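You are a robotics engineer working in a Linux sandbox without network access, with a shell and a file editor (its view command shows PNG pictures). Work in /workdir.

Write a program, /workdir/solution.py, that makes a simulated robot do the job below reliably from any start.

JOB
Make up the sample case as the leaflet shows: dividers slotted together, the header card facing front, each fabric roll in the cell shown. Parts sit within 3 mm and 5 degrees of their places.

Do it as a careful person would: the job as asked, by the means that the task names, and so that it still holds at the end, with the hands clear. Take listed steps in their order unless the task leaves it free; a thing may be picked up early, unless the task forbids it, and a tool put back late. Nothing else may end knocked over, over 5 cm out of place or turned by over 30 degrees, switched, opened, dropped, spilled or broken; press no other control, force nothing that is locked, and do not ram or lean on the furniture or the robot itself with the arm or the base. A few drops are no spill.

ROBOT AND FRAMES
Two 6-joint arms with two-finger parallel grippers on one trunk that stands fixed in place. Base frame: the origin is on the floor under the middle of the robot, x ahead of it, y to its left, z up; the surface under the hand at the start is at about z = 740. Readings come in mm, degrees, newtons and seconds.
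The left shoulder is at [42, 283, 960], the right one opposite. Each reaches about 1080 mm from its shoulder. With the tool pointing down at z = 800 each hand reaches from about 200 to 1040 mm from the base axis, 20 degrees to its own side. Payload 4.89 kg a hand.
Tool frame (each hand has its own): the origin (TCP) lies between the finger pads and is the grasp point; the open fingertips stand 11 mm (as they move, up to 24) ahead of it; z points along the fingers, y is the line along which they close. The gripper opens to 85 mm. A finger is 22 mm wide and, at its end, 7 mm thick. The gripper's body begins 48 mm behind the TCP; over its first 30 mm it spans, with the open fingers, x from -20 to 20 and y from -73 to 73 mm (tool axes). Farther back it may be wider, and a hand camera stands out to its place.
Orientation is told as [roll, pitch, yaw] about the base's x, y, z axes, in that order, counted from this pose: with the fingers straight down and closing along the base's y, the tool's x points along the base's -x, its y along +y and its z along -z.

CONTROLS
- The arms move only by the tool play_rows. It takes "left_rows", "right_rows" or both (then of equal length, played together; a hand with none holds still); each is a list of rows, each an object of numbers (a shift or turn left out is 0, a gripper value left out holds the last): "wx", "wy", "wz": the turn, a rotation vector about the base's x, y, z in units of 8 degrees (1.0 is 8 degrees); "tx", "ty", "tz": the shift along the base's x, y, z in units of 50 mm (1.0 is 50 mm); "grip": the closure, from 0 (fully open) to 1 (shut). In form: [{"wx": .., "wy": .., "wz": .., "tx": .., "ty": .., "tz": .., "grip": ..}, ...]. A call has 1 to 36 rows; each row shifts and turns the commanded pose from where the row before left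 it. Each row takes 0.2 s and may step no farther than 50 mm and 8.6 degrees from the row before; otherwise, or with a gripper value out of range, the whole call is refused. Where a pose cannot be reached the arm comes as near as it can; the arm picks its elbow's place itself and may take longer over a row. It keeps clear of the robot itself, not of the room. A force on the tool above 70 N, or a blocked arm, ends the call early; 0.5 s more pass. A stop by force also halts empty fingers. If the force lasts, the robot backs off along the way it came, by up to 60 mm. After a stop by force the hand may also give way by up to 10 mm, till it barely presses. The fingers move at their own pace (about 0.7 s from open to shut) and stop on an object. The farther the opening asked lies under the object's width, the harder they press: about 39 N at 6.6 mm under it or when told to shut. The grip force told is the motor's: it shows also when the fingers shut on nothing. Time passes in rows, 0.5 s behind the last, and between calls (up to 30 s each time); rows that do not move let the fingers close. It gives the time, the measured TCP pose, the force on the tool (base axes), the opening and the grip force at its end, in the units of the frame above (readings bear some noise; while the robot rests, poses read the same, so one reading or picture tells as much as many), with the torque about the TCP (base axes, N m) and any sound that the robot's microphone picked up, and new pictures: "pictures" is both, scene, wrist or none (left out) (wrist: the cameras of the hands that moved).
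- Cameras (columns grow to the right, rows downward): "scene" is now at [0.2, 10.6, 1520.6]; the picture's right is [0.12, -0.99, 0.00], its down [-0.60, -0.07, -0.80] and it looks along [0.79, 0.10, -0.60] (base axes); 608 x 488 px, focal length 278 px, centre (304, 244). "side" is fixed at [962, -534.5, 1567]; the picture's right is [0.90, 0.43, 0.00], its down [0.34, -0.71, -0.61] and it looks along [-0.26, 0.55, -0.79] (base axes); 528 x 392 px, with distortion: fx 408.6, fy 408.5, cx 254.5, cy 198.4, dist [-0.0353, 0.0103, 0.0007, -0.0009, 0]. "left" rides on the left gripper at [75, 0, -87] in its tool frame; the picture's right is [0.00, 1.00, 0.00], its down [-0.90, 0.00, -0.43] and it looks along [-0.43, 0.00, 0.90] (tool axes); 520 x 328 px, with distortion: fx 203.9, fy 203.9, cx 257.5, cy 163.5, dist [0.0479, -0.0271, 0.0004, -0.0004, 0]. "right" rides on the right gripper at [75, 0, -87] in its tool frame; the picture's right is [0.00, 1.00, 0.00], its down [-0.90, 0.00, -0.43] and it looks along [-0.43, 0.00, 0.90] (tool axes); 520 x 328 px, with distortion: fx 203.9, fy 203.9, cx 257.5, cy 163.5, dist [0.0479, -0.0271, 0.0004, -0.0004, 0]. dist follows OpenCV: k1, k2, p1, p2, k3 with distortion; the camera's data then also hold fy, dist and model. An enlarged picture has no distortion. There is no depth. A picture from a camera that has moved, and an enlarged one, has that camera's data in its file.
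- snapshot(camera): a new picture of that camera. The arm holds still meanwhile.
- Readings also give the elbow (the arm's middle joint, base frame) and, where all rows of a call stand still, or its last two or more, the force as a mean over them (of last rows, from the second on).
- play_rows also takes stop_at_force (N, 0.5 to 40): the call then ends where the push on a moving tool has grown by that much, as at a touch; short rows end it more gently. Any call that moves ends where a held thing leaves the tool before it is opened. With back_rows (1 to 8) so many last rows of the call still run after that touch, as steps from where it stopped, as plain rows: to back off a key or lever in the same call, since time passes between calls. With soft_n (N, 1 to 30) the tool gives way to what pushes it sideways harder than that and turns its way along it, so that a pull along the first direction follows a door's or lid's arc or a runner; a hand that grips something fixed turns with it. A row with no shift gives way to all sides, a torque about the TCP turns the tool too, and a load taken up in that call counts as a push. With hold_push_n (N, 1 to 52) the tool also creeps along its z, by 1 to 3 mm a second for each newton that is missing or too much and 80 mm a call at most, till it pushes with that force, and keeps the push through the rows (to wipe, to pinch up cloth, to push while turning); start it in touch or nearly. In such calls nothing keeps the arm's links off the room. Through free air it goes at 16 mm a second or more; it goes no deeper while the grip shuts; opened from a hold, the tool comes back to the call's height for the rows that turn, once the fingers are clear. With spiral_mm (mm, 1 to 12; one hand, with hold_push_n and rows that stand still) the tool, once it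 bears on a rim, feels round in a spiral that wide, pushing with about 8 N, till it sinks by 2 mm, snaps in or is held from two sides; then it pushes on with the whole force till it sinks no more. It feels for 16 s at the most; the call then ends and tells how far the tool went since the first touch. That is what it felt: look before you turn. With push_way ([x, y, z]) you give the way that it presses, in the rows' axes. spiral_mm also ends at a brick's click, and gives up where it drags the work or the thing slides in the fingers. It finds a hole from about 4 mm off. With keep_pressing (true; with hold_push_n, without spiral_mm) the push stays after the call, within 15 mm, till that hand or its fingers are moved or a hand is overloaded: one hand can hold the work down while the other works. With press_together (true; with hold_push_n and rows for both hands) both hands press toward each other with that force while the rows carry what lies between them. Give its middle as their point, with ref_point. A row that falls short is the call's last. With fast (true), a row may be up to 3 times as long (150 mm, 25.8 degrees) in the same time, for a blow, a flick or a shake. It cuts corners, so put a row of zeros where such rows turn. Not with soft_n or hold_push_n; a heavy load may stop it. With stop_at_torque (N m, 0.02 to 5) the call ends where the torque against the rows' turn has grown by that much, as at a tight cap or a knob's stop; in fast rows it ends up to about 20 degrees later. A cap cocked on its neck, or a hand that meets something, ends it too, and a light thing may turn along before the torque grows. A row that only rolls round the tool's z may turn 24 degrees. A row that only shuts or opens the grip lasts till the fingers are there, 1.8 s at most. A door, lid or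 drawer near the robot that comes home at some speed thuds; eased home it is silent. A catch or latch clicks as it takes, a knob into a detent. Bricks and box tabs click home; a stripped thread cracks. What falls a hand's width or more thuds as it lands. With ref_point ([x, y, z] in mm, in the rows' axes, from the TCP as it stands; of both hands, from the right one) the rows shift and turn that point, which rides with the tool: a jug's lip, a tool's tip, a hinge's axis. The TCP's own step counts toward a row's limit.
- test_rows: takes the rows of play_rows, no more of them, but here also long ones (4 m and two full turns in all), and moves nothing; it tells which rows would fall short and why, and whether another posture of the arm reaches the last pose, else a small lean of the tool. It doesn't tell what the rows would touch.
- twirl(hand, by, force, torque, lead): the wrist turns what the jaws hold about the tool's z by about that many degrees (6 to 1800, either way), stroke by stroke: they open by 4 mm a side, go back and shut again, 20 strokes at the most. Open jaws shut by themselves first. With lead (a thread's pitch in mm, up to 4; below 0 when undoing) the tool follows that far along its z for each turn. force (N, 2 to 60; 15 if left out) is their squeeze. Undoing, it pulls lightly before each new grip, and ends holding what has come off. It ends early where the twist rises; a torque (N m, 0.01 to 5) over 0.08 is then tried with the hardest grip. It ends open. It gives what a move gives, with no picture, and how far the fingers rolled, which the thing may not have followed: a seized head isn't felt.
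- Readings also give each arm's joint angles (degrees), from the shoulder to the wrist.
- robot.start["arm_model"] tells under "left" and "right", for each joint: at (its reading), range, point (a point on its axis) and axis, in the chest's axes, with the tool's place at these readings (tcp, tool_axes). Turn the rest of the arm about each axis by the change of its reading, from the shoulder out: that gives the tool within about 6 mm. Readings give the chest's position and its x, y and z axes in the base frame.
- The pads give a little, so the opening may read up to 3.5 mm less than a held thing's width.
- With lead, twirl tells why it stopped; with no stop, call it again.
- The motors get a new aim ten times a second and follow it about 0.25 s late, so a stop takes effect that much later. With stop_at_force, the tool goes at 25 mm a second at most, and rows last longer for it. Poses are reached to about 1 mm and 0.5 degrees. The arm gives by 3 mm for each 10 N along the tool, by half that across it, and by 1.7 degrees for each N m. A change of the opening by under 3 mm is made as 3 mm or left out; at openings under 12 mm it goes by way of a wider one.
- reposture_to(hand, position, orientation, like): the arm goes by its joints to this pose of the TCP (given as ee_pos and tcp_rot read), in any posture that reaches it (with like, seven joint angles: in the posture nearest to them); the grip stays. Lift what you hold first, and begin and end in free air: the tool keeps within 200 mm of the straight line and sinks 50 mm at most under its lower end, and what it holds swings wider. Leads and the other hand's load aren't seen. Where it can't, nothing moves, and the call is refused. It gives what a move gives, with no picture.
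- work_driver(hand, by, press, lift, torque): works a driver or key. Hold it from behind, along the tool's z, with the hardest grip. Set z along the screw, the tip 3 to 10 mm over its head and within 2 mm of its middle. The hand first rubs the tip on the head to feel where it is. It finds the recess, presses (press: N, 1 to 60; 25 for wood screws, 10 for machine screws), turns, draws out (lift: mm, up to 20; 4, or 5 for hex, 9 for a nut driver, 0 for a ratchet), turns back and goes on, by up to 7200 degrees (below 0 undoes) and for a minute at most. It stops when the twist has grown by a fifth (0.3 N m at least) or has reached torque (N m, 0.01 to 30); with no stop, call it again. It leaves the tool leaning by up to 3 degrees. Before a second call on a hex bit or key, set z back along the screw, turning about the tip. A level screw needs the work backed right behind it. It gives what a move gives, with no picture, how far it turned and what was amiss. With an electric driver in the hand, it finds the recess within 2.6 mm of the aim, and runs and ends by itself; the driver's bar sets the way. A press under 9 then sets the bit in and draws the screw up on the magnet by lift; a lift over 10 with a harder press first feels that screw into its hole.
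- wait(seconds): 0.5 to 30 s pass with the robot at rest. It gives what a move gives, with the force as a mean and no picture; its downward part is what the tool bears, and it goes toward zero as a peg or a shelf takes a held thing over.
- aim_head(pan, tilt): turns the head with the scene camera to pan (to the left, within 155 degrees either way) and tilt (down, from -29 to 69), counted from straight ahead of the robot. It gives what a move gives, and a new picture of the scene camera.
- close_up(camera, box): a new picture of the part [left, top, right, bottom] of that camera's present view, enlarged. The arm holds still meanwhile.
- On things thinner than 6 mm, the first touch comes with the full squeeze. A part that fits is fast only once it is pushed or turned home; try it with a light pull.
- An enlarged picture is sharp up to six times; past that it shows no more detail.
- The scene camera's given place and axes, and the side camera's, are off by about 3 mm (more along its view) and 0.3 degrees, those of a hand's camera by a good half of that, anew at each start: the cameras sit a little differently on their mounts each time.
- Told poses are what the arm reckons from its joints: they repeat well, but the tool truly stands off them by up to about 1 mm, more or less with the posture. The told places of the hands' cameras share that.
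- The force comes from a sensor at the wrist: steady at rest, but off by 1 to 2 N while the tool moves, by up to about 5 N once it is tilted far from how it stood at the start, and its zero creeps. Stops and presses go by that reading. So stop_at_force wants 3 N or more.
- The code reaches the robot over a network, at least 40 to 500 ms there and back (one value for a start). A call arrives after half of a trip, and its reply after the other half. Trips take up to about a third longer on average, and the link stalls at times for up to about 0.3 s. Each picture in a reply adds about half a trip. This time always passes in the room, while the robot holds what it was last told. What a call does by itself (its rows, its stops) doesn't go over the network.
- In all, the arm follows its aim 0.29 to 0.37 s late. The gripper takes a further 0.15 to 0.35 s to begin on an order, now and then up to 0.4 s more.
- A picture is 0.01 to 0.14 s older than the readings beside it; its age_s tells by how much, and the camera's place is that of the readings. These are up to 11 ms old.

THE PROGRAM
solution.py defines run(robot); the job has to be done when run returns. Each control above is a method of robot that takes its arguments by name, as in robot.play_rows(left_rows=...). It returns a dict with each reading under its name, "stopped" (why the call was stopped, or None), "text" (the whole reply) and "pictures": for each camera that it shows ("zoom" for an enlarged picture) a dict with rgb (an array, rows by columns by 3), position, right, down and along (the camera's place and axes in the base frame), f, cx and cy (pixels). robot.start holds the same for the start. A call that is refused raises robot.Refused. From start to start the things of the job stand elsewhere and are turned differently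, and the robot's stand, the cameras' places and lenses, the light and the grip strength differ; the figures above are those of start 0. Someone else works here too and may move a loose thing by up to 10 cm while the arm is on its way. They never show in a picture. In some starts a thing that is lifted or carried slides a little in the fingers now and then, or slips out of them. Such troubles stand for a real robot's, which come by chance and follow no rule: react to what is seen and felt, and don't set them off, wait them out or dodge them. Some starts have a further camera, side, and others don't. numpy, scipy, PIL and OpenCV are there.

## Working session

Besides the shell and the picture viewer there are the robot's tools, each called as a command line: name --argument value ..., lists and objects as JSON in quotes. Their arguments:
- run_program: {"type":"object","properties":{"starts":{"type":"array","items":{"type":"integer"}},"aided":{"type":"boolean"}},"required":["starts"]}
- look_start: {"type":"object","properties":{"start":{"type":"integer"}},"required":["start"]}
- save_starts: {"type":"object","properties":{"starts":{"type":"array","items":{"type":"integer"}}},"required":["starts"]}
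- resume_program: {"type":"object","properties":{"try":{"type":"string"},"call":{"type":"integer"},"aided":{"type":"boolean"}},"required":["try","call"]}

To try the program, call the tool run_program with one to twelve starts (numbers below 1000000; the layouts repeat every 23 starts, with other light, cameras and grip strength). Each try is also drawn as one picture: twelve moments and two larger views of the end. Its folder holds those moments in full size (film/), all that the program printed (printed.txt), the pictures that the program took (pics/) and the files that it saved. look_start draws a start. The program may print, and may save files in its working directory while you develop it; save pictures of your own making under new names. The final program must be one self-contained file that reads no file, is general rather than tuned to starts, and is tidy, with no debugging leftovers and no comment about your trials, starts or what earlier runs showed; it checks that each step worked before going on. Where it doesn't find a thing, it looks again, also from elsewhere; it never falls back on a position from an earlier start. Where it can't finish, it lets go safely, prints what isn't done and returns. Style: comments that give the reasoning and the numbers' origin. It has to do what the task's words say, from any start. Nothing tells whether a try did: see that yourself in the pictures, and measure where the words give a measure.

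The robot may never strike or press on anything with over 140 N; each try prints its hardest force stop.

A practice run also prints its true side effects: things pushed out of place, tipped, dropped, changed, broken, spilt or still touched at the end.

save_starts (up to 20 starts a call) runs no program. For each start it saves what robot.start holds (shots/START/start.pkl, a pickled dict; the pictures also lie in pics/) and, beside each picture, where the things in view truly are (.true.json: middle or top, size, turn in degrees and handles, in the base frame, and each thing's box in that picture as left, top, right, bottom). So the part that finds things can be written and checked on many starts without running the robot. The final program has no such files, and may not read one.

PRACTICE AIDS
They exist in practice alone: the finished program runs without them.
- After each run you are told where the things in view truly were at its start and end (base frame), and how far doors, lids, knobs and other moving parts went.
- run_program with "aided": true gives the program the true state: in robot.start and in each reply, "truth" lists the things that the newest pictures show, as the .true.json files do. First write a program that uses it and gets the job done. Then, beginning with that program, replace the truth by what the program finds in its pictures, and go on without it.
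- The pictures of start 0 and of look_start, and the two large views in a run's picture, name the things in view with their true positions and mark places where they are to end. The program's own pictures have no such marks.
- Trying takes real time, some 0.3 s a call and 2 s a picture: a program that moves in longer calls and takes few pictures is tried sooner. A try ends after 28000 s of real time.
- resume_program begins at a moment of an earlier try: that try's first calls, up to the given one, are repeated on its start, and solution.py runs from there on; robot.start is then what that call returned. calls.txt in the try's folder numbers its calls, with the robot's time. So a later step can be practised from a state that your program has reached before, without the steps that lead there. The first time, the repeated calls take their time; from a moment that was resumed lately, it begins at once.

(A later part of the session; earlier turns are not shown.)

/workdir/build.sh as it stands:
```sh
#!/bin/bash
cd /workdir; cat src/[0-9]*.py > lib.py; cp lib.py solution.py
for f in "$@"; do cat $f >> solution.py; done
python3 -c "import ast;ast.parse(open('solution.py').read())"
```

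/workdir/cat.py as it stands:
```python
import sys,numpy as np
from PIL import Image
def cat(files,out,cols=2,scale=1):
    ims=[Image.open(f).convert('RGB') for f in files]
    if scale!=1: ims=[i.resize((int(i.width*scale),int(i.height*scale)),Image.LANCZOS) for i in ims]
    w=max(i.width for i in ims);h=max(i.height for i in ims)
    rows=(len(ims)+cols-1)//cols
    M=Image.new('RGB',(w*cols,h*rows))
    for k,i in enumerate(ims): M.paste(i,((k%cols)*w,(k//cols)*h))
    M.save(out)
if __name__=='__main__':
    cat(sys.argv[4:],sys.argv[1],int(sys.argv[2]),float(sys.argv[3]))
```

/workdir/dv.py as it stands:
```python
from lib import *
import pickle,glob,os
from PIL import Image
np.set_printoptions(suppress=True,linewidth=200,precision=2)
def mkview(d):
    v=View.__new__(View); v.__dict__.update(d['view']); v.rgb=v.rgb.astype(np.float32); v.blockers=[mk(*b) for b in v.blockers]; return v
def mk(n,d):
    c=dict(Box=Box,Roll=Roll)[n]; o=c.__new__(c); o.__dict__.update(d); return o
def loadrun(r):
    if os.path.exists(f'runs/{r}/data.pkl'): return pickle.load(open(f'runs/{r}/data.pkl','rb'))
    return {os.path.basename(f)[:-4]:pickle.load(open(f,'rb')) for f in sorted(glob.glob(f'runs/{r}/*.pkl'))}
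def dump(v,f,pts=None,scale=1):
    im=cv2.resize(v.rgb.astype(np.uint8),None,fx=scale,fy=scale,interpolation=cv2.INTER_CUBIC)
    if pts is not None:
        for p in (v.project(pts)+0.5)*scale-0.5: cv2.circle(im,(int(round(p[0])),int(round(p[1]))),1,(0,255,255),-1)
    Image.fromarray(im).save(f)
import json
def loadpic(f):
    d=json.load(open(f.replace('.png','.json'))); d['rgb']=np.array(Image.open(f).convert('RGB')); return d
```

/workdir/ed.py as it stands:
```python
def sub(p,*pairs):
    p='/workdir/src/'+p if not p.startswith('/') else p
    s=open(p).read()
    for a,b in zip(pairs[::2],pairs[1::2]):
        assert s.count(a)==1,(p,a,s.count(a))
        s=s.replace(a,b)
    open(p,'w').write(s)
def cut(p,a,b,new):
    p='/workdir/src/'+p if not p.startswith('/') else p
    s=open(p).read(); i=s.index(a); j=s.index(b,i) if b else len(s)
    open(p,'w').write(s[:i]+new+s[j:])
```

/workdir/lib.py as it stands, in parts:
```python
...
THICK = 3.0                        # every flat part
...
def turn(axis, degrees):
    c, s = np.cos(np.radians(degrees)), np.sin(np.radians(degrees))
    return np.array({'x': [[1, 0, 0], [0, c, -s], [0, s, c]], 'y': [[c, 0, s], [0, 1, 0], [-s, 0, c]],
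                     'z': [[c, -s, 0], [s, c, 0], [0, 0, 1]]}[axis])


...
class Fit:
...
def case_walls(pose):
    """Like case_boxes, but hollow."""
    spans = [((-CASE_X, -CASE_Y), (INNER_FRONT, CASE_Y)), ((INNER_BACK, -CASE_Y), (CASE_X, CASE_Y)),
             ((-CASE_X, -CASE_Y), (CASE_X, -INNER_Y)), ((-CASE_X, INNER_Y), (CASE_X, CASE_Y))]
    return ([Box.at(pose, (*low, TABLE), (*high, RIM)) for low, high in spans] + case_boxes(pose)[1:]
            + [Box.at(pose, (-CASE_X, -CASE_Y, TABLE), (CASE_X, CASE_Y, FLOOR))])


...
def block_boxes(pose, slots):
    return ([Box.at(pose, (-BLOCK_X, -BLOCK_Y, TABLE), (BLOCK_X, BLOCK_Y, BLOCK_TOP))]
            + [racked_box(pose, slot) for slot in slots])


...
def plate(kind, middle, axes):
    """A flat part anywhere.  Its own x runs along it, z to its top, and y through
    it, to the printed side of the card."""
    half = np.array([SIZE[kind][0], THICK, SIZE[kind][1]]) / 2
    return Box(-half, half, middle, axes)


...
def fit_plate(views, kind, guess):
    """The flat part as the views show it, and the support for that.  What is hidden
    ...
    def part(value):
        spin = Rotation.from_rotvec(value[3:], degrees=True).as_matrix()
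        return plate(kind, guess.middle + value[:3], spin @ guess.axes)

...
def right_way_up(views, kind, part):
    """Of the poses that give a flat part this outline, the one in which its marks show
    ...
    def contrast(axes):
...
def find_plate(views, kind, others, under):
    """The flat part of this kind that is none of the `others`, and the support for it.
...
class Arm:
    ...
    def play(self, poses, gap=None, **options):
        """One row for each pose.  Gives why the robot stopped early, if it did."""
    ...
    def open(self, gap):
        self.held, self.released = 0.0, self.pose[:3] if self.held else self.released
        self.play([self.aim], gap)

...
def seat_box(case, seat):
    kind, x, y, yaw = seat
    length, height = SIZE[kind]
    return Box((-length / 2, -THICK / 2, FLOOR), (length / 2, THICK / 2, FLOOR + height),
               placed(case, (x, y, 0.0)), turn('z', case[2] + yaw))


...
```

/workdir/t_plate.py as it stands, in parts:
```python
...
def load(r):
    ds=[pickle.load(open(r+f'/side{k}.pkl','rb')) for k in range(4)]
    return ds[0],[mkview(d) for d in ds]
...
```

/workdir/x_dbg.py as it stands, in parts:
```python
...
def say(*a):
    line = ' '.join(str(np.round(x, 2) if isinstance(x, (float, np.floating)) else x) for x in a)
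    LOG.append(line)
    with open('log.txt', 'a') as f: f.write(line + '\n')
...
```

```bash
cd /workdir; cat src/47_plates.py; cat x_dbg.py x_pdrop.py x_stop.py x_resume.py x_check.py
```

```text
# ---------------------------------------------------------------- a flat part that has fallen

def plate(kind, middle, axes):
    """A flat part anywhere.  Its own x runs along it, z to its top, and y through
    it, to the printed side of the card."""
    half = np.array([SIZE[kind][0], THICK, SIZE[kind][1]]) / 2
    return Box(-half, half, middle, axes)


def stands_at(kind, part, place, front):
    """Whether a flat part stands in a place with its top up and, if it is the card, its print to `front`."""
    return (np.linalg.norm(part.middle - place.middle) < 6 and place.distance(part.skin(20.0)).max() < 7
            and part.axes[2, 2] > 0.9 and (kind != 'card' or part.axes[:, 1] @ front > 0))


def plate_edges(part, eye):
    """The edges of a flat part that show from `eye`, in its own frame.  Its corners are round."""
    (x, y, z), eye, e = part.half, (eye - part.middle) @ part.axes, Edges()
    for side, face in itertools.product((1, -1), (1, -1)):
        if face * eye[1] > y or side * eye[2] > z:
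            e += Edges.line((6 - x, face * y, side * z), (x - 6, face * y, side * z), (0, 0, -side), 8.0)
        if face * eye[1] > y or side * eye[0] > x:
            e += Edges.line((side * x, face * y, 6 - z), (side * x, face * y, z - 6), (-side, 0, 0), 5.0)
    return e


def straight_edges(view):
    """The lines of sight to both ends of each straight edge, over 25 mm long, in an enlarged picture."""
    ends = cv2.createLineSegmentDetector().detect(view.rgb.mean(-1).astype(np.uint8))[0].reshape(-1, 2, 2)
    rays = np.dstack([(ends - view.centre) / view.f, np.ones(ends.shape[:2])]) @ view.axes
    return rays[np.linalg.norm(rays[:, 0] - rays[:, 1], axis=1) * (view.eye[2] - RIM) > 25]


def lines_in_space(views):
    """The middles and directions of the edges near the table that show in two views:
    there the planes of sight through both pictures of the edge meet."""
    lines = []
    for (a, edges_a), (b, rays_b) in itertools.combinations([(view, straight_edges(view)) for view in views], 2):
        normals = unit(np.cross(rays_b[:, 0], rays_b[:, 1]))
        for rays in edges_a:
            normal = unit(np.cross(*rays))
            along = np.cross(normal, normals)
            ends = np.hstack([a.eye + ((normals @ (b.eye - a.eye))[:, None] / (normals @ rays.T))[..., None] * rays,
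                              b.eye + (normal @ (a.eye - b.eye) / (rays_b @ normal))[..., None] * rays_b])
            s = (ends * unit(along)[:, None]).sum(-1)
            whole = np.ptp(s, axis=1)
            shared = np.abs(s[:, 1] - s[:, 0]) + np.abs(s[:, 3] - s[:, 2]) - whole
            good = ((np.linalg.norm(along, axis=1) > 0.15) & (shared > 0.4 * whole) & (whole < 170)
                    & (np.abs(ends[..., 2] - TABLE - 72).max(1) < 76))
            lines += zip(ends[good].mean(1), unit(along[good]))
    return lines


def plate_guesses(views, kind):
    """Poses of a flat part, the likeliest first: each straight edge is tried as one
    of its long ones, slid along and turned round it."""
    x, z = np.array(SIZE[kind]) / 2
    corners = [(-x, 0, -z), (x, 0, -z), (x, 0, z), (-x, 0, z)]
    outline = sum((Edges.line(corners[k - 1], corners[k], UP, (x + z) / 9) for k in range(4)), Edges())
    maps = [cv2.GaussianBlur(np.dstack(edge_ways(view.rgb, ~view.silhouette(view.blockers))), (0, 0), 1.0)
            for view in views]
    rolls, slides, guesses = np.arange(0.0, 2 * np.pi, 3.5 / z), np.arange(-48.0, 49.0, 4.0), []
    for middle, along in lines_in_space(views):
        level = unit(np.cross(UP, along))
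        ups = np.outer(np.cos(rolls), level) + np.outer(np.sin(rolls), np.cross(along, level))
        ups = ups[middle[2] + 2 * z * ups[:, 2] > TABLE - 4]
        axes = np.stack([0 * ups + along, np.cross(ups, along), ups], 1)
        middles = middle + z * ups[:, None] + slides[:, None] * along
        points, score = middles[:, :, None] + (outline.points @ axes)[:, None], 0.0
        for view, ways in zip(views, maps):
            px = view.project(points)
            step = view.project(points[:, :1] + (outline.along @ axes)[:, None]) - px[:, :1]
            angle = 2 * np.arctan2(step[..., 1], step[..., 0])
            score = score - (view.pixels(px, ways) * np.stack([np.cos(angle), np.sin(angle)], -1)).sum((-1, -2))
        i, j = np.unravel_index(score.argmax(), score.shape)
        guesses.append((score.max(), plate(kind, middles[i, j], axes[i].T)))
    return [guess for _, guess in sorted(guesses, key=lambda guess: -guess[0])]


def fit_plate(views, kind, guess):
    """The flat part as the views show it, and the support for that.  What is hidden
    of it, or has the wrong colour, counts against it."""
    edges = [plate_edges(guess, view.eye) for view in views]

    def part(value):
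        spin = Rotation.from_rotvec(value[3:], degrees=True).as_matrix()
        return plate(kind, guess.middle + value[:3], spin @ guess.axes)

    def model(value):
        moved = part(value)
        return [e.moved(moved.middle, moved.axes) for e in edges]

    fit = Fit(views, model, np.zeros(6), np.full(6, 8.0), (5.0, 3.0, 2.0, 1.5), colour_step)
    found = part(fit.value)
    face = found.middle + 0.8 * (found.skin(10.0) - found.middle)
    rgb = np.vstack([view.balanced(view.colours(face)[view.shows(face)]) for view in views])
    wrong = (woodiness(rgb) != (kind == 'long')).sum() / (len(rgb) + 1)
    say('  plate', found.middle, fit.support, fit.seen.mean(), wrong)
    return found, fit.good.sum() / (fit.seen.sum() + 0.25 * (~fit.seen).sum()) - max(wrong - 0.5, 0)


def right_way_up(views, kind, part):
    """Of the poses that give a flat part this outline, the one in which its marks show
    best: the slots of a divider, or the coloured stripe along the top of the card."""
    if kind == 'card':
        marks, blank = [(x, 0, 52) for x in range(-48, 49, 12)], [(x, 0, 0) for x in range(-48, 49, 12)]
    else:
        x, z = (CROSS_Y[0], 1) if kind == 'long' else (LONG_X[0] - CELL_X[1], -1)
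        marks, blank = ([(side * (x + past), 0, z * k) for side in (1, -1) for k in range(5, 16, 2)] for past in (0, 7))

    def contrast(axes):
        found = []
        for view in views:
            facing = unit(view.eye - part.middle) @ axes[:, 1]
            a, b = (part.middle + np.add(p, (0, np.sign(facing) * THICK / 2, 0)) @ axes.T for p in (marks, blank))
            if (facing if kind == 'card' else abs(facing)) > 0.15:
                unlike = np.abs(np.log((view.colours(a) + 20) / (view.colours(b) + 20))).max(-1)
                found += list(unlike[view.shows(a) & view.shows(b)])
        # Marks that are hidden are likelier than marks that fail to show, and most falls leave the top up.
        return (sum(found) + 0.6) / (len(found) + 3) + 0.02 * axes[2, 2]

    spins = itertools.product((0, 180), (0, 90, 180, 270) if kind == 'card' else (0,))
    turned = [part.axes @ turn('x', over) @ turn('y', about) for over, about in spins]
    say('marks', [round(contrast(axes), 2) for axes in turned])
    return fit_plate(views, kind, plate(kind, part.middle, max(turned, key=contrast)))[0]


def find_plate(views, kind, others, under):
    """The flat part of this kind that is none of the `others`, and the support for it.
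    `under` are the things that it may lie flat on."""
    guesses = []
    for guess in plate_guesses(views, kind):
        if len(guesses) < 12 and all(other.distance(guess.skin(20.0)).mean() > 5 for other in others + guesses):
            guesses.append(guess)
    for view in views:
        view.blockers = view.blockers + others + under
    part, support = max((fit_plate(views, kind, guess) for guess in guesses), key=lambda fit: fit[1], default=(None, 0.0))
    if support < 0.5:
        return None, support
    # An edge is easily taken for its neighbour, one thickness away.
    shifts = THICK * np.array([(0, 0, 0), (0, 1, 0), (0, -1, 0), (0, 0, 1.5), (0, 0, -1.5)]) @ part.axes.T
    guesses = [plate(kind, part.middle + shift, part.axes @ turn('x', roll)) for shift in shifts for roll in (0, 5, -5)]
    part, support = max((fit_plate(views, kind, guess) for guess in guesses), key=lambda fit: fit[1])
    return right_way_up(views, kind, part), support


import pickle
np.set_printoptions(suppress=True, linewidth=200, precision=2)
LOG = []
def say(*a):
    line = ' '.join(str(np.round(x, 2) if isinstance(x, (float, np.floating)) else x) for x in a)
    LOG.append(line)
    with open('log.txt', 'a') as f: f.write(line + '\n')
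DATA = {}
def keep(name, view, arm, **more):
    while name in DATA: name += "'"
    DATA[name] = dict(view=view.__dict__ | dict(blockers=[(type(b).__name__, b.__dict__) for b in view.blockers], rgb=view.rgb.astype(np.uint8)), pose=arm.pose.copy(), gap=arm.gap, mount=arm.mount, **more)
    pickle.dump(DATA[name], open(name + '.pkl', 'wb'))
def summary(job):
    for l in LOG[-160:] if len(LOG) > 2000 else LOG:
        if any(k in l for k in ('TROU', 'DROP', 'BLOCKED', 'PRESSED', 'OFF', 'ASIDE', 'SABOT', 'STRAY', 'SLIDE', 'SLANT', 'GRIPS', 'SHORT')): print(l[:110].replace('\n', ' '))

class Counting:
    def __init__(self, robot, n=0): self.r, self.n, self.start, self.Refused = robot, n, robot.start, robot.Refused
    def __getattr__(self, name):
        f = getattr(self.r, name)
        def call(**k):
            self.n += 1
            return f(**k)
        return call
def plain(o):
    if isinstance(o, (Box, Roll)): return ('@' + type(o).__name__, o.__dict__)
    if isinstance(o, View): return ('@View', {k: plain(v) for k, v in o.__dict__.items()})
    if isinstance(o, Arm): return ('@Arm', {k: plain(v) for k, v in o.__dict__.items() if k != 'robot'})
    if isinstance(o, dict): return {k: plain(v) for k, v in o.items()}
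    if isinstance(o, list): return [plain(v) for v in o]
    return o
def unplain(o, robot):
    if isinstance(o, tuple) and len(o) == 2 and isinstance(o[0], str) and o[0][0] == '@':
        c = globals()[o[0][1:]]; x = c.__new__(c); x.__dict__.update(unplain(o[1], robot))
        if c is Arm: x.robot = robot
        return x
    if isinstance(o, dict): return {k: unplain(v, robot) for k, v in o.items()}
    if isinstance(o, list): return [unplain(v, robot) for v in o]
    return o
def saving(name):
    f = getattr(Job, name)
    def g(self):
        say('CALL', self.robot.n, name)
        if name == 'survey' or len(self.fitted) < 5:
            pickle.dump(plain({k: v for k, v in self.__dict__.items() if k not in ('robot', 'step')}), open(f'state{self.robot.n}.sav', 'wb'))
        return f(self)
    setattr(Job, name, g)
saving('step'); saving('survey')
_run = run
def run(robot): _run(Counting(robot))
def resumed(robot, name, n):
    robot = Counting(robot, n)
    job = Job.__new__(Job); job.__dict__.update(unplain(pickle.load(open(f'/workdir/runs/{name}/state{n}.sav', 'rb')), robot)); job.robot = robot
    return job

# practice only: lets a flat part go during its carry, takes pictures and ends
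import random
RND = random.Random()
class Done(Exception): pass
_travel = Job.travel
WHICH = [None]
def _t(self, arm, goal, gap=None):
    if WHICH[0] is None: WHICH[0] = RND.choice(CHOICES)
    if arm.held == THICK and len(self.fitted) == WHICH[0] and arm.pose[1] > self.case[1] + 60 and not getattr(self, 'dropped', 0):
        self.dropped = 1
        play = arm.play
        def p(poses, gap=None, **o):
            first = next(i for i, q in enumerate(poses) if np.linalg.norm((q - arm.aim)[:2]) > 5)
            fuse = max(0, first + RND.randrange(-1, max(len(poses) - first - 2, 1)))
            rows = []
            for i, pose in enumerate(poses[:fuse + 4]):
                spin = Rotation.from_matrix(tool_axes(pose) @ tool_axes(arm.aim).T).as_rotvec(degrees=True)
                row = dict(zip(('tx', 'ty', 'tz', 'wx', 'wy', 'wz'), [*(pose - arm.aim)[:3] / 50, *spin / 8]))
                if i >= fuse: row['grip'] = 1 - 17 / 85
                rows.append({a: float(b) for a, b in row.items()}); arm.aim = pose
            reply = self.robot.play_rows(left_rows=rows); arm.read(reply)
            if reply['stopped']: arm.aim = arm.pose.copy()
            arm.read(self.robot.wait(seconds=0.8)); arm.held = 0.0
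            del arm.play; self.stop_at = arm.released = arm.pose[:3].copy()
            say('SABOTAGE', WHICH[0], fuse - first, arm.pose)
            raise Trouble('let go')
        arm.play = p
    return _travel(self, arm, goal, gap)
Job.travel = _t
CHOICES = (0, 1, 3, 4, 2, 2)

# practice only: ends when the flat parts are in
_step = Job.step
Job.step = lambda self: _step(self) or (len(self.fitted) == 5 and not self.astray)

# practice only: carries on from a saved state
import glob, os, re
def find_state(start):
    best = []
    for f in [f for p in SOURCES for f in glob.glob(f'/workdir/runs/{p}/state*.sav')]:
        r, n = f.split('/')[-2], int(re.findall(r'state(\d+)', f)[0])
        if not os.path.exists(f'/workdir/runs/{r}/calls.txt'): continue
        for l in open(f'/workdir/runs/{r}/calls.txt'):
            w = l.split()
            if w and w[0] == str(n) and abs(float(w[1]) - start['t']) < 1.5:
                s = pickle.load(open(f, 'rb'))
                best.append((sum(np.linalg.norm(s[a][1]['pose'][:3] - start[a + '_ee_pos']) for a in ('left', 'right')) + abs(float(w[1]) - start['t']), r, n))
    return min(best)[1:]
def run(robot):
    name, n = find_state(robot.start); print('resumed', name, n)
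    job = resumed(robot, name, n); robot = job.robot
    if not hasattr(job, 'astray'):
        job.astray = True; job.slides = 0; job.right.released = None; job.left.released = getattr(job, 'stop_at', job.left.pose[:3])
    if not hasattr(job, 'troubles'): job.troubles = 1
    for a in (job.left, job.right): a.read(robot.start)
    step, goal = job.step, len(job.fitted) + 1
    job.step = lambda: step() or (len(job.fitted) >= goal and not FULL)
    try: job.do(); print('RECOVERED')
    except (Trouble, robot.Refused) as t: print('FAILED', t)
    for arm in (job.left, job.right): job.let_go(arm); job.park(arm)
    summary(job)
FULL = False; SOURCES = ['02[2567]_*']

_summary = summary
def summary(job):
    _summary(job)
    r = job.robot.snapshot(camera='scene')
    if 'truth' not in r: return
    T = r['truth']; T = T['things'] if isinstance(T, dict) else T
    c = next(t for t in T if t['name'] == 'sample case'); pose = (*c['centre'][:2], c['yaw'] + 90)
    ids, worst = [], {}
    for t in T:
        p = within(pose, t['centre'])
        if t['name'] == 'fabric roll':
            d = np.linalg.norm(CELLS + 782 * UP - p, axis=1); ids.append(int(d.argmin())); e = d.min(); say('TRUE', int(d.argmin()), (p - CELLS[d.argmin()])[:2])
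        elif t['name'] in ('long divider', 'cross divider', 'header card'):
            e = min(np.linalg.norm(np.array([s[1], s[2], FLOOR + SIZE[s[0]][1] / 2]) - p) for s in SEATS)
        else: continue
        worst[t['name'][:5]] = max(worst.get(t['name'][:5], (0, 0)), (round(float(e), 1), t['tilt']))
    print('CHECK', ''.join(map(str, ids)), worst)
    say('CHECK', ''.join(map(str, ids)), worst)
```

```bash
cd /workdir; for s in 125 127 132; do echo == $s; grep -nE "SABOT|DROP|STRAY|GRIPS|grasp|slant|TROUBLE|SLIDE|slide|CALL|Stopped" runs/047_start$s/log.txt | cut -c1-230 | tail -45; done
```

```text
== 125
11:CALL 17 step
13:DROP left [726.6 235.2 821.6  -0.1   0.1  90.6] from [726.6 235.3 797.1] 1.5 stopped in row 3 (left hand): the held thing left the tool; the commanded pose is now the measured one None
14:TROUBLE the left hand lost what it held
15:CALL 24 survey
19:CALL 28 step
49:STRAY 0.89 [725.75 236.23 768.46] [ 0.01 -1.    0.  ] [-0.  0.  1.]
57:CALL 57 step
65:CALL 78 step
67:SABOTAGE 2 4 [897.9  13.4 944.2   0.2  24.9  89.2]
68:TROUBLE let go
69:CALL 86 survey
73:CALL 90 step
103:STRAY 0.96 [822.7   45.8  795.85] [-0.99  0.02 -0.13] [-0.02 -1.   -0.01]
104:GRIPS [870.32 113.88 813.22 -51.36  -7.18  -1.2 ] -38 [('left', 3.0, 33.4), ('right', 3.0, 22.0), ('left', 3.0, 22.0)]
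105:grasp left [870.32 113.88 813.22 -51.36  -7.18  -1.2 ] [-0.82 -0.68 -0.82  0.06  0.18 -0.2 ] [ 1.  -2.4  0.6]
106:slant 0.0 [ 0.5 -2.4  0.6]
107:slant 0.0 [ 1.  -3.2  0.5]
108:TROUBLE the left fingers closed to 0 mm, not 3
109:CALL 103 survey
121:CALL 114 step
151:STRAY 0.95 [825.38  40.33 789.26] [-0.03 -1.   -0.  ] [ 1.   -0.03  0.  ]
152:SLIDE [-104.  104.   -0.] 15.26 [825.38  40.33 825.49   0.     0.   -26.38]
153:slide from [825.2  39.7 814.1  -0.3   0.  -26.3] [ 0.3 -0.6  0.7]
154:slide to [721.5 143.3 812.5   0.1  -0.1 -26.3] [ 0.7 -0.1  0.2]
155:CALL 127 step
185:STRAY 0.96 [747.23 119.99 789.07] [-0.96  0.27 -0.02] [-0.25 -0.89  0.37]
186:GRIPS [729.46  58.14 821.48  47.99  -1.2  -15.43] 20 [('left', 3.0, 28.0), ('right', 3.0, 22.0), ('left', 3.0, 22.0)]
187:grasp left [729.46  58.14 821.48  47.99  -1.2  -15.43] [-0.56  0.76  1.12  0.21  0.    0.13] [3.2 2.9 0.4]
188:slant 4.0 [3.2 3.  0.5]
189:slant 3.1 [ 3.6  2.8 -1.1]
190:grasp right [700.   -50.64 959.12  -0.    45.   -90.  ] [ 0.5  -1.36  0.68  0.1   0.3  -0.2 ] [ 0.1 -0.5 -1. ]
191:grasp left [700.    45.06 953.09  -0.   -32.5  -90.  ] [-0.9   0.54 -1.19  0.5  -0.2  -0.3 ] [ 0.6 -2.4  0.9]
207:TROUBLE the card part does not go in
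208:CALL 204 survey
212:CALL 208 step
242:STRAY 0.89 [887.12 234.52 808.09] [-0.03 -0.   -1.  ] [-0.01  1.   -0.  ]
243:SLIDE [ 88. 104.  -0.] 42.22 [887.12 234.52 844.33   0.     0.   -12.64]
257:TROUBLE the left hand did not get there: it fell short
258:CALL 218 survey
273:TROUBLE the left hand did not get there: it fell short
274:CALL 220 survey
278:CALL 224 step
308:STRAY 0.88 [880.14 234.46 808.  ] [ 0.09  0.   -1.  ] [-0.01  1.    0.  ]
309:SLIDE [ 96. 104.  -0.] 38.04 [880.14 234.46 844.24   0.     0.   -12.75]
323:TROUBLE the left hand did not get there: it fell short
== 127
1:CALL 1 survey
6:CALL 7 step
8:CALL 9 step
12:CALL 18 step
15:CALL 26 step
23:CALL 48 step
31:CALL 70 step
33:SABOTAGE 2 0 [898.9  10.9 953.8  -0.3  25.   92.5]
34:TROUBLE let go
35:CALL 78 survey
41:CALL 88 step
71:STRAY 0.99 [848.   133.02 797.55] [ 0.96 -0.26 -0.1 ] [ 0.25  0.97 -0.06]
72:GRIPS [782.89 134.21 815.71 -48.     5.39  50.41] -38 [('right', 3.0, 33.4), ('left', 3.0, 22.0)]
73:grasp right [782.89 134.21 815.71 -48.     5.39  50.41] [ 0.41  0.79  0.09  0.    0.01 -0.11] [-2.1  0.2  2.8]
74:slant 0.0 [-2.1 -0.1  2.4]
75:slant 0.0 [-1.8 -0.4  2. ]
76:TROUBLE the right fingers closed to 0 mm, not 3
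77:CALL 102 survey
92:CALL 119 step
122:STRAY 0.98 [858.11 136.98 795.9 ] [ 0.99 -0.11  0.09] [0.11 0.99 0.  ]
123:GRIPS [912.04 200.77 810.97 -51.88  -5.11  -6.11] -38 [('left', 3.0, 33.4), ('right', 3.0, 22.0), ('left', 3.0, 22.0)]
124:grasp left [912.04 200.77 810.97 -51.88  -5.11  -6.11] [-1.34  0.03  0.43 -0.12  0.01 -0.09] [-0.6  0.5  0.5]
125:slant 0.0 [-0.6  0.7  0.3]
126:slant 0.0 [-0.8  0.3  0. ]
127:TROUBLE the left fingers closed to 0 mm, not 3
128:CALL 132 survey
134:CALL 142 step
164:STRAY 0.98 [856.8  130.67 797.31] [ 0.98 -0.17  0.06] [ 0.17  0.98 -0.1 ]
165:GRIPS [797.15  72.04 811.75  46.43  -3.45  -9.67] 38 [('left', 3.0, 33.4), ('right', 3.0, 22.0), ('left', 3.0, 22.0)]
166:grasp left [797.15  72.04 811.75  46.43  -3.45  -9.67] [ 0.25  0.56  0.45 -0.03  0.45  0.07] [0.  1.  0.1]
167:slant 0.0 [ 0.3  1.  -0.1]
168:slant 0.0 [ 0.2  1.5 -0.6]
169:TROUBLE the left fingers closed to 0 mm, not 3
== 132
1:CALL 1 survey
6:CALL 7 step
8:CALL 9 step
11:CALL 17 step
19:CALL 38 step
27:CALL 56 step
29:SABOTAGE 2 1 [906.4  13.1 956.   -0.1  25.   98.4]
30:TROUBLE let go
31:CALL 64 survey
35:CALL 68 step
65:STRAY 0.95 [976.98 123.78 760.82] [0.99 0.09 0.05] [-0.1   0.95  0.29]
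66:GRIPS [993.66 192.39 788.79 -52.93  -3.01   4.97] -20 [('left', 3.0, 28.0), ('right', 3.0, 22.0), ('left', 3.0, 22.0)]
67:grasp left [993.66 192.39 788.79 -52.93  -3.01   4.97] [ 0.04  0.91 -0.79 -0.07  0.01 -0.17] [ 0.5 -0.6  3.3]
68:slant 0.0 [ 0.7 -0.6  3.6]
69:slant 0.0 [ 0.8 -0.9  3. ]
70:TROUBLE the left fingers closed to 0 mm, not 3
71:CALL 81 survey
79:CALL 90 step
109:STRAY 0.95 [977.2  118.59 761.18] [1.   0.08 0.02] [-0.08  0.96  0.28]
110:GRIPS [995.38 187.55 787.31 -53.96  -1.39   4.36] -20 [('left', 3.0, 28.0), ('right', 3.0, 22.0), ('left', 3.0, 22.0)]
111:grasp left [995.38 187.55 787.31 -53.96  -1.39   4.36] [-0.28  1.55 -0.01  0.16 -0.11 -0.16] [ 1.  -0.8  3.2]
112:slant 0.0 [ 0.9 -0.6  3.2]
113:slant 0.0 [ 1.  -0.9  2.7]
114:TROUBLE the left fingers closed to 0 mm, not 3
115:CALL 104 survey
119:CALL 108 step
149:STRAY 0.95 [977.35 113.79 760.48] [0.99 0.09 0.05] [-0.1   0.95  0.28]
150:GRIPS [993.68 182.91 787.4  -53.69  -2.6    5.44] -20 [('left', 3.0, 28.0), ('right', 3.0, 22.0), ('left', 3.0, 22.0)]
151:grasp left [993.68 182.91 787.4  -53.69  -2.6    5.44] [-0.18  0.49 -1.2  -0.01 -0.2  -0.04] [ 1.4 -0.6  4. ]
152:slant 0.0 [ 1.3 -0.8  3.7]
153:slant 0.0 [ 1.5 -1.2  3. ]
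154:TROUBLE the left fingers closed to 0 mm, not 3
```

```bash
cd /workdir; ls runs/047_start132 | head -50; tail -5 runs/047_start132/printed.txt | cut -c1-300; grep -n "slant" runs/04[0-6]*/log.txt | cut -c1-120 | head -30; grep -n "GRIPS" runs/04[0-6]*/log.txt | cut -c1-160 | head -30
```

```text
calls.txt
film
film.png
held0.pkl
held1.pkl
inspect.pkl
log.txt
lost.pkl
pics
printed.txt
rack0.pkl
rack1.pkl
rack4.pkl
seated1.pkl
seated2.pkl
side0''.pkl
side0'.pkl
side0.pkl
side1''.pkl
side1'.pkl
side1.pkl
side2''.pkl
side2'.pkl
side2.pkl
side3''.pkl
side3'.pkl
side3.pkl
solution.py
state1.sav
state104.sav
state108.sav
state17.sav
state38.sav
state56.sav
state64.sav
state68.sav
state7.sav
state81.sav
state9.sav
state90.sav
TROUBLE the left fingers closed to 0 mm, not 3
STRAY 0.95 [977.35 113.79 760.48] [0.99 0.09 0.05] [-0.1   0.95  0.28]
GRIPS [993.68 182.91 787.4  -53.69  -2.6    5.44] -20 [('left', 3.0, 28.0), ('right', 3.0, 22.0), ('left', 3.0
TROUBLE the left fingers closed to 0 mm, not 3
CHECK 528282852 {'long ': (1.0, 0), 'cross': (214.5, 0), 'heade': (162.7, 89), 'fabri': (315.0, 0)}
runs/040_start49/log.txt:40:GRIPS [ 734.83  337.88  810.66  -13.47   -0.26 -123.5 ] [('left', 3.0, 22.0), ('right', 3.0, 22.0), ('left', 3.0, 22.0)]
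runs/041_start48/log.txt:40:GRIPS None []
runs/041_start48/log.txt:73:GRIPS None []
runs/041_start48/log.txt:106:GRIPS None []
runs/041_start48/log.txt:139:GRIPS None []
runs/041_start48/log.txt:172:GRIPS [ 843.83  456.78  787.05    2.24    0.21 -111.4 ] [('left', np.float64(40.0), np.float64(49.0)), ('right', 3.0, 22.0), ('left
runs/042_start120/log.txt:36:GRIPS None []
runs/042_start120/log.txt:77:GRIPS None []
runs/042_start120/log.txt:114:GRIPS None []
runs/043_start56/log.txt:38:GRIPS None []
runs/043_start56/log.txt:71:GRIPS None []
runs/043_start56/log.txt:104:GRIPS None []
runs/043_start56/log.txt:137:GRIPS None []
runs/043_start56/log.txt:170:GRIPS None []
runs/043_start56/log.txt:203:GRIPS None []
runs/043_start56/log.txt:236:GRIPS None []
runs/043_start56/log.txt:269:GRIPS None []
runs/043_start56/log.txt:302:GRIPS None []
runs/043_start56/log.txt:335:GRIPS None []
runs/043_start56/log.txt:368:GRIPS None []
runs/043_start56/log.txt:401:GRIPS None []
runs/043_start56/log.txt:434:GRIPS None []
runs/043_start56/log.txt:467:GRIPS None []
runs/043_start56/log.txt:500:GRIPS None []
runs/043_start56/log.txt:533:GRIPS None []
runs/043_start56/log.txt:566:GRIPS None []
runs/043_start56/log.txt:599:GRIPS None []
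runs/043_start56/log.txt:632:GRIPS None []
runs/043_start56/log.txt:665:GRIPS None []
runs/043_start56/log.txt:698:GRIPS None []
```

```bash
cd /workdir; sed -i "s/SOURCES = .*/SOURCES = ['047_*']/" x_resume.py
cat > x_exp.py <<'E'

def _close(self, thing, width, opening, rise=0.0):
    def shot(n):
        r = self.robot.snapshot(camera=self.side); cv2.imwrite(f'e{n}.png', r['pictures'][self.side]['rgb'][..., ::-1])
        t = [t for t in (r['truth']['things'] if isinstance(r['truth'], dict) else r['truth']) if 'card' in t['name']]
        print(n, self.gap, self.force, [(x['centre'], x['tilt'], x['yaw']) for x in t])
    shot(0)
    for n, g in enumerate((20, 14, 9, 0)):
        self.play([self.aim], g); shot(n + 1)
    raise SystemExit
Arm.close = _close
E
./build.sh x_dbg.py x_resume.py x_exp.py
```

```text
(no output)
```

resume_program --try "047_start132" --call 64 --aided true

```text
start 132: the program ran to its end; ended at 187 s after 23 calls; force stops 0; side effects: none; picture: runs/048_start132/film.png
truly, at the start (base frame, mm): sample case middle [824.0, -31.0, 769.0], turned -83.0 degrees; long divider middle [782.0, 164.0, 768.0], turned -77.0 degrees; cross divider middle [860.0, 182.0, 768.0], turned -77.0 degrees; long divider middle [821.0, 173.0, 768.0], turned -77.0 degrees; cross divider middle [899.0, 191.0, 768.0], turned -77.0 degrees; header card middle [935.0, 199.0, 810.0], turned -77.0 degrees; fabric roll middle [857.0, -265.0, 775.0], turned -99.0 degrees; fabric roll middle [930.0, -386.0, 775.0], turned -93.0 degrees; fabric roll middle [687.0, -123.0, 775.0], turned -84.0 degrees; fabric roll middle [968.0, -166.0, 775.0], turned -73.0 degrees; fabric roll middle [713.0, -261.0, 775.0], turned -85.0 degrees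; fabric roll middle [953.0, -248.0, 775.0], turned 101.0 degrees; fabric roll middle [764.0, -192.0, 775.0], turned -62.0 degrees; fabric roll middle [866.0, -331.0, 775.0], turned -92.0 degrees; fabric roll middle [897.0, -183.0, 775.0], turned -79.0 degrees; slotted block middle [860.0, 182.0, 750.0], turned -77.0 degrees
truly, at the end (base frame, mm): sample case middle [824.0, -31.0, 769.0], turned -83.0 degrees; long divider middle [843.0, -28.0, 767.0], turned -83.0 degrees; cross divider middle [861.0, 182.0, 768.0], turned -77.0 degrees; long divider middle [796.0, -35.0, 767.0], turned -83.0 degrees; cross divider middle [900.0, 191.0, 768.0], turned -77.0 degrees; header card middle [980.0, 117.0, 754.0], turned -87.0 degrees; fabric roll middle [857.0, -265.0, 775.0], turned -99.0 degrees; fabric roll middle [930.0, -386.0, 775.0], turned -93.0 degrees; fabric roll middle [687.0, -123.0, 775.0], turned -84.0 degrees; fabric roll middle [968.0, -166.0, 775.0], turned -73.0 degrees; fabric roll middle [713.0, -261.0, 775.0], turned -85.0 degrees; fabric roll middle [953.0, -248.0, 775.0], turned 101.0 degrees; fabric roll middle [764.0, -192.0, 775.0], turned -62.0 degrees; fabric roll middle [866.0, -331.0, 775.0], turned -92.0 degrees; fabric roll middle [897.0, -183.0, 775.0], turned -79.0 degrees; slotted block middle [860.0, 182.0, 750.0], turned -77.0 degrees
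resumed 047_start132 64
0 28.1 [ 1.2 -1.   3.6] [([980.0, 124.0, 755.0], 88, -87.0)]
1 19.9 [ 0.7 -0.5  3.9] [([980.0, 123.0, 755.0], 89, -87.0)]
2 13.9 [ 0.7 -0.9  3.4] [([980.0, 121.0, 755.0], 90, -87.0)]
3 8.4 [ 0.9 -0.8  3.7] [([980.0, 117.0, 754.0], 88, -87.0)]
4 0.0 [ 1.1 -0.6  3.7] [([980.0, 117.0, 754.0], 88, -87.0)]
```

```bash
cd /workdir; grep -E "STRAY|GRIPS|plate|marks" runs/048_start132/log.txt | tail -22; python3 cat.py v/a.png 2 1.3 runs/048_start132/e0.png runs/048_start132/e2.png runs/048_start132/e3.png runs/048_start132/e4.png
```

```text
  plate [900.25 -31.78 782.69] 0.51 0.65 0.94
  plate [895.19 -21.11 824.72] 0.48 0.64 0.78
  plate [842.59 -40.98 766.59] 0.47 0.73 0.9
  plate [980.12 123.89 755.93] 1.0 0.82 0.0
  plate [980.12 123.89 755.93] 1.0 0.82 0.0
  plate [980.13 123.9  755.93] 1.0 0.81 0.0
  plate [980.12 123.89 755.93] 1.0 0.82 0.0
  plate [980.12 123.89 755.93] 1.0 0.82 0.0
  plate [980.13 123.9  755.93] 1.0 0.81 0.0
  plate [980.12 123.89 755.93] 1.0 0.82 0.0
  plate [980.12 123.89 755.93] 1.0 0.82 0.0
  plate [980.13 123.89 755.93] 1.0 0.81 0.0
  plate [980.12 123.89 755.93] 1.0 0.82 0.0
  plate [980.12 123.89 755.93] 1.0 0.82 0.0
  plate [980.13 123.9  755.93] 1.0 0.81 0.0
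  plate [980.12 123.89 755.93] 1.0 0.82 0.0
  plate [980.12 123.89 755.93] 1.0 0.82 0.0
  plate [980.13 123.89 755.93] 1.0 0.81 0.0
marks [np.float64(0.2), np.float64(0.2), np.float64(0.2), np.float64(0.2), np.float64(0.09), np.float64(0.03), np.float64(0.03), np.float64(0.04)]
  plate [977.22 123.49 758.97] 0.61 0.73 0.0
STRAY 0.95 [977.22 123.49 758.97] [0.99 0.09 0.06] [-0.11  0.95  0.28]
GRIPS [993.35 192.41 786.51 -53.43  -3.37   5.29] -20 [('left', 3.0, 28.0), ('right', 3.0, 22.0), ('left', 3.0, 22.0)]
```

View /workdir/v/a.png

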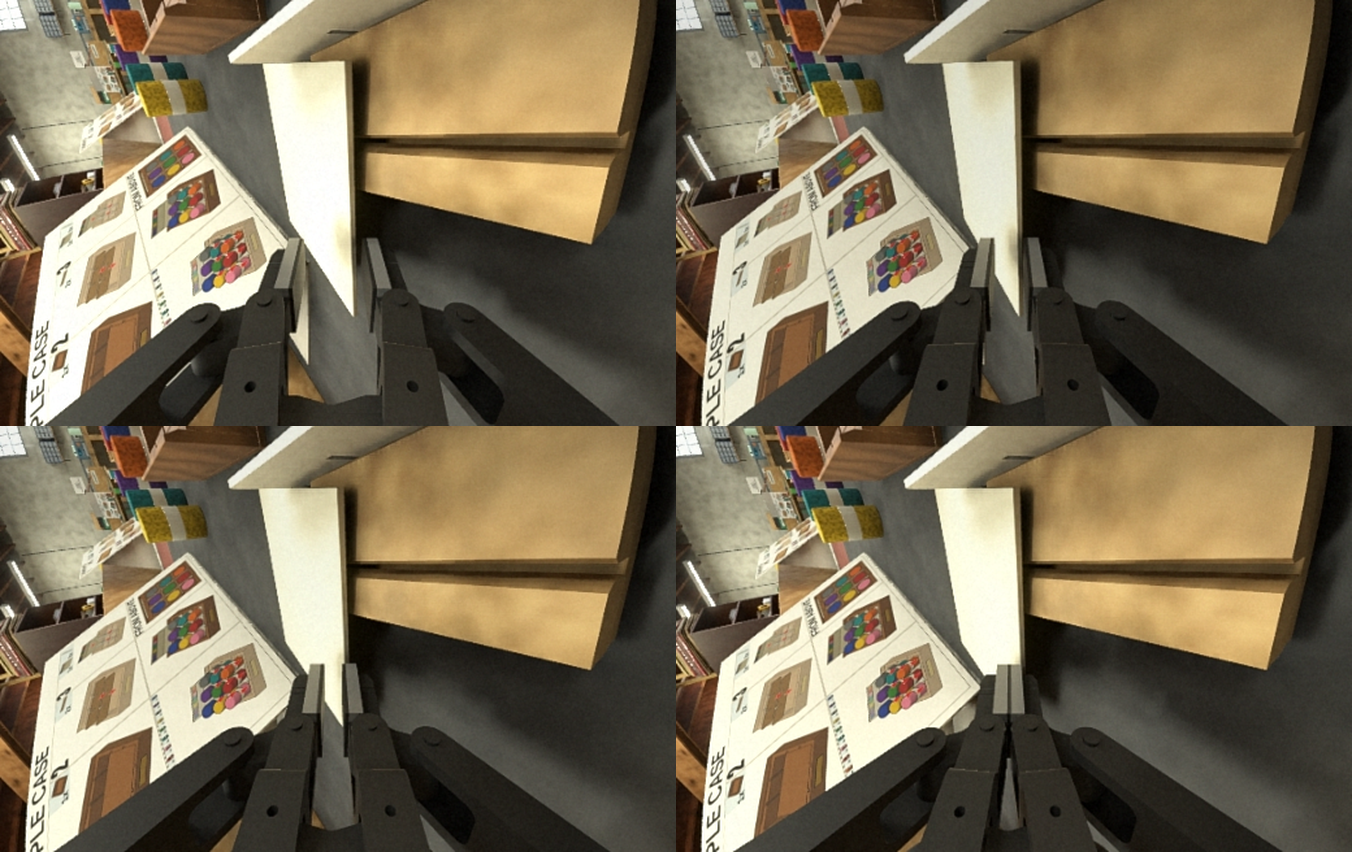

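```bash
cd /workdir; cat t_plate.py; cat ed.py; for s in 125 127; do grep -B2 -E "STRAY" runs/047_start$s/log.txt | grep -v marks | cut -c1-120; done
```

```text
from dv import *
import lib
import sys,time
def load(r):
    ds=[pickle.load(open(r+f'/side{k}.pkl','rb')) for k in range(4)]
    return ds[0],[mkview(d) for d in ds]
def overlay(views,f,name):
    for k,v in enumerate(views):
        e=plate_edges(f,v.eye).moved(f.middle,f.axes); dump(v,f'v/{name}{k}.png',np.vstack([e.points[v.shows(e.points)],f.middle+np.outer(np.arange(0,20),f.axes[:,2])]),1.5)
V='-v' in sys.argv
if V: sys.argv.remove('-v')
lib.say=lambda *a: print(*[np.round(x,2) if isinstance(x,float) else x for x in a]) if V or a[0]=='marks' else None
if __name__=='__main__':
  for r in sorted(glob.glob('runs/02[78]_*')):
    if len(sys.argv)>1 and r.split('start')[1] not in sys.argv[1:]: continue
    d,views=load(r); kind=d['kind']
    things=[racked_box(d['block'],s) for s in d['racked'] if s!=d['slot']]+[seat_box(d['case'],s) for s in d['fitted']]+case_walls(d['case'])[:-1]
    t=time.time(); f,s=find_plate(views,kind,things,block_boxes(d['block'],[]))
    tr=min(d['truth'],key=lambda t:np.linalg.norm(f.middle-t['centre']))
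    print(r,kind,round(time.time()-t,1),round(s,2),f.middle-tr['centre'],tr['tilt'],round(np.degrees(np.arccos(f.axes[2,2])),1),f.axes[:,2])
    overlay(views,f,'q')
    pickle.dump((f.middle,f.axes),open(r+'/found.pk','wb'))
def sub(p,*pairs):
    p='/workdir/src/'+p if not p.startswith('/') else p
    s=open(p).read()
    for a,b in zip(pairs[::2],pairs[1::2]):
        assert s.count(a)==1,(p,a,s.count(a))
        s=s.replace(a,b)
    open(p,'w').write(s)
def cut(p,a,b,new):
    p='/workdir/src/'+p if not p.startswith('/') else p
    s=open(p).read(); i=s.index(a); j=s.index(b,i) if b else len(s)
    open(p,'w').write(s[:i]+new+s[j:])
  plate [725.75 236.23 768.46] 0.95 0.81 0.0
STRAY 0.89 [725.75 236.23 768.46] [ 0.01 -1.    0.  ] [-0.  0.  1.]
--
  plate [822.7   45.8  795.85] 0.52 0.99 0.0
STRAY 0.96 [822.7   45.8  795.85] [-0.99  0.02 -0.13] [-0.02 -1.   -0.01]
--
  plate [825.38  40.33 789.26] 1.0 0.83 0.0
STRAY 0.95 [825.38  40.33 789.26] [-0.03 -1.   -0.  ] [ 1.   -0.03  0.  ]
--
  plate [747.23 119.99 789.07] 0.55 0.97 0.0
STRAY 0.96 [747.23 119.99 789.07] [-0.96  0.27 -0.02] [-0.25 -0.89  0.37]
--
  plate [887.12 234.52 808.09] 0.94 0.8 0.02
STRAY 0.89 [887.12 234.52 808.09] [-0.03 -0.   -1.  ] [-0.01  1.   -0.  ]
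--
  plate [880.14 234.46 808.  ] 0.94 0.8 0.02
STRAY 0.88 [880.14 234.46 808.  ] [ 0.09  0.   -1.  ] [-0.01  1.    0.  ]
  plate [848.   133.02 797.55] 0.64 0.97 0.0
STRAY 0.99 [848.   133.02 797.55] [ 0.96 -0.26 -0.1 ] [ 0.25  0.97 -0.06]
--
  plate [858.11 136.98 795.9 ] 0.55 0.95 0.0
STRAY 0.98 [858.11 136.98 795.9 ] [ 0.99 -0.11  0.09] [0.11 0.99 0.  ]
--
  plate [856.8  130.67 797.31] 0.53 0.97 0.0
STRAY 0.98 [856.8  130.67 797.31] [ 0.98 -0.17  0.06] [ 0.17  0.98 -0.1 ]
```

```bash
cd /workdir; cat > /tmp/e.py <<'E'
from ed import *
sub('47_plates.py',
'''    """Of the poses that give a flat part this outline, the one in which its marks show
    best: the slots of a divider, or the coloured stripe along the top of the card."""''',
'''    """Of the poses that give a flat part this outline, the one in which its marks show best,
    and how well: the slots of a divider, or the coloured stripe along the top of the card."""''',
'''    spins = itertools.product((0, 180), (0, 90, 180, 270) if kind == 'card' else (0,))
    turned = [part.axes @ turn('x', over) @ turn('y', about) for over, about in spins]
    say('marks', [round(contrast(axes), 2) for axes in turned])
    return fit_plate(views, kind, plate(kind, part.middle, max(turned, key=contrast)))[0]
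''',
'''    spins = itertools.product((0, 180), (0, 180) if kind == 'card' else (0,))
    turned = [part.axes @ turn('x', over) @ turn('y', about) for over, about in spins]
    say('marks', [round(float(contrast(axes)), 2) for axes in turned])
    axes = max(turned, key=contrast)
    return plate(kind, part.middle, axes), contrast(axes)
''')
cut('47_plates.py', "    # An edge is easily taken for its neighbour", None,
'''    # An edge is easily taken for its neighbour, one thickness away, and the card's top for its side.
    shifts, found = THICK * np.array([(0, 0, 0), (0, 1, 0), (0, -1, 0), (0, 0, 1.5), (0, 0, -1.5)]) @ part.axes.T, []
    for spin in (0, 90) if kind == 'card' else (0,):
        guesses = [plate(kind, part.middle + shift, part.axes @ turn('x', roll) @ turn('y', spin))
                   for shift in shifts for roll in (0, 5, -5)]
        fitted, support = max((fit_plate(views, kind, guess) for guess in guesses), key=lambda fit: fit[1])
        fitted, marks = right_way_up(views, kind, fitted)
        say('outline', spin, support, marks)
        found.append((support + marks, fitted, support))
    return max(found, key=lambda fit: fit[0])[1:]
''')
E
PYTHONPATH=. python3 /tmp/e.py; ./build.sh x_dbg.py x_check.py
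cat > t_plate2.py <<'E'
from dv import *
import lib,sys,time
lib.say=lambda *a: print('   ',*[np.round(x,2) if isinstance(x,float) else x for x in a]) if a[0] in('marks','outline') else None
for r in sys.argv[1:]:
  for n in range(7):
    try: ds=[pickle.load(open(f'runs/{r}/side{k}'+"'"*n+'.pkl','rb')) for k in range(4)]
    except FileNotFoundError: break
    d,views=ds[0],[mkview(d) for d in ds]; kind=d['kind']
    if kind!='card': continue
    things=block_boxes(d['block'],d['racked'])[1:]+[seat_box(d['case'],s) for s in d['fitted']]+case_walls(d['case'])[:-1]
    t=time.time(); f,s=find_plate(views,kind,things,block_boxes(d['block'],[]))
    print(r,n,round(time.time()-t,1),round(s,2),*((f.middle,'y',f.axes[:,1],'z',f.axes[:,2]) if f else ()))
E
python3 t_plate2.py 047_start125 047_start127 047_start132 047_start133
```

```text
    marks [0.2, 0.2, 0.05, 0.07]
    outline 0 0.96 0.2
    marks [0.2, 0.2, 0.04, 0.05]
    outline 90 0.58 0.2
047_start125 1 13.8 0.96 [825.76  43.75 789.1 ] y [ 0. -0. -1.] z [ 1.   -0.02  0.  ]
    marks [0.2, 0.2, 0.06, 0.07]
    outline 0 0.95 0.2
    marks [0.2, 0.2, 0.04, 0.05]
    outline 90 0.58 0.2
047_start125 2 13.6 0.95 [825.38  40.33 789.26] y [ 0.  0. -1.] z [ 1.   -0.03  0.  ]
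    marks [0.2, 0.2, 0.06, 0.09]
    outline 0 0.96 0.2
    marks [0.19, 0.21, 0.06, 0.06]
    outline 90 0.66 0.21
047_start125 3 18.3 0.96 [744.69 120.72 784.07] y [-0.01 -0.3  -0.95] z [ 0.96 -0.26  0.08]
    marks [0.1, 0.09, 0.88, 0.07]
    outline 0 0.89 0.88
    marks [0.18, 0.09, 0.23, 0.24]
    outline 90 0.75 0.24
047_start125 4 18.8 0.89 [887.12 234.52 808.09] y [-1.   -0.01  0.03] z [-0.01  1.   -0.  ]
    marks [0.72, 0.13, 0.09, 0.08]
    outline 0 0.88 0.72
    marks [0.24, 0.18, 0.07, 0.18]
    outline 90 0.71 0.24
047_start125 5 17.3 0.88 [880.14 234.46 808.  ] y [-1.   -0.01 -0.09] z [-0.01  1.    0.  ]
    marks [0.2, 0.2, 0.08, 0.07]
    outline 0 0.99 0.2
    marks [0.2, 0.2, 0.06, 0.08]
    outline 90 0.69 0.2
047_start127 0 19.8 0.99 [845.88 136.02 790.45] y [-0.  0. -1.] z [-0.97  0.26  0.  ]
    marks [0.08, 0.06, 0.2, 0.2]
    outline 0 0.98 0.2
    marks [0.07, 0.07, 0.2, 0.2]
    outline 90 0.61 0.2
047_start127 1 19.2 0.98 [860.75 135.87 790.72] y [-0.  0. -1.] z [-0.99  0.1   0.  ]
    marks [0.09, 0.07, 0.2, 0.2]
    outline 0 0.98 0.2
    marks [0.08, 0.07, 0.2, 0.2]
    outline 90 0.64 0.2
047_start127 2 21.2 0.98 [859.87 132.34 790.57] y [-0.  0. -1.] z [-0.99  0.16  0.  ]
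    marks [0.2, 0.2, 0.09, 0.03]
    outline 0 0.95 0.2
    marks [0.19, 0.21, 0.06, 0.03]
    outline 90 0.63 0.21
047_start132 0 21.7 0.95 [980.16 123.8  755.78] y [-0.04  0.19 -0.98] z [-1.   -0.06  0.03]
    marks [0.2, 0.2, 0.03, 0.08]
    outline 0 0.95 0.2
    marks [0.21, 0.19, 0.04, 0.06]
    outline 90 0.66 0.21
047_start132 1 21.9 0.95 [980.4 117.8 755. ] y [-0.04  0.18 -0.98] z [-1.   -0.07  0.03]
    marks [0.2, 0.2, 0.03, 0.08]
    outline 0 0.95 0.2
    marks [0.21, 0.19, 0.05, 0.06]
    outline 90 0.66 0.21
047_start132 2 21.6 0.95 [980.46 113.5  754.76] y [-0.04  0.18 -0.98] z [-1.   -0.07  0.03]
    marks [0.18, 0.1, 0.57, 0.18]
    outline 0 0.9 0.57
    marks [0.12, 0.09, 0.21, 0.2]
    outline 90 0.8 0.21
047_start133 0 26.5 0.9 [864.77 150.43 802.93] y [-0.91 -0.4  -0.11] z [-0.1  -0.05  0.99]
    marks [0.2, 0.2, 0.23, 0.23]
    outline 0 0.7 0.23
    marks [0.22, 0.18, 0.18, 0.89]
    outline 90 0.82 0.89
047_start133 1 14.1 0.82 [937.04 321.54 810.66] y [-0.99  0.14  0.  ] z [0. 0. 1.]
    marks [0.2, 0.2, 0.21, 0.23]
    outline 0 0.7 0.23
    marks [0.22, 0.18, 0.18, 0.9]
    outline 90 0.83 0.9
047_start133 2 14.7 0.83 [937.04 321.62 810.6 ] y [-0.99  0.14  0.  ] z [0. 0. 1.]
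047_start133 3 19.0 0.35
```

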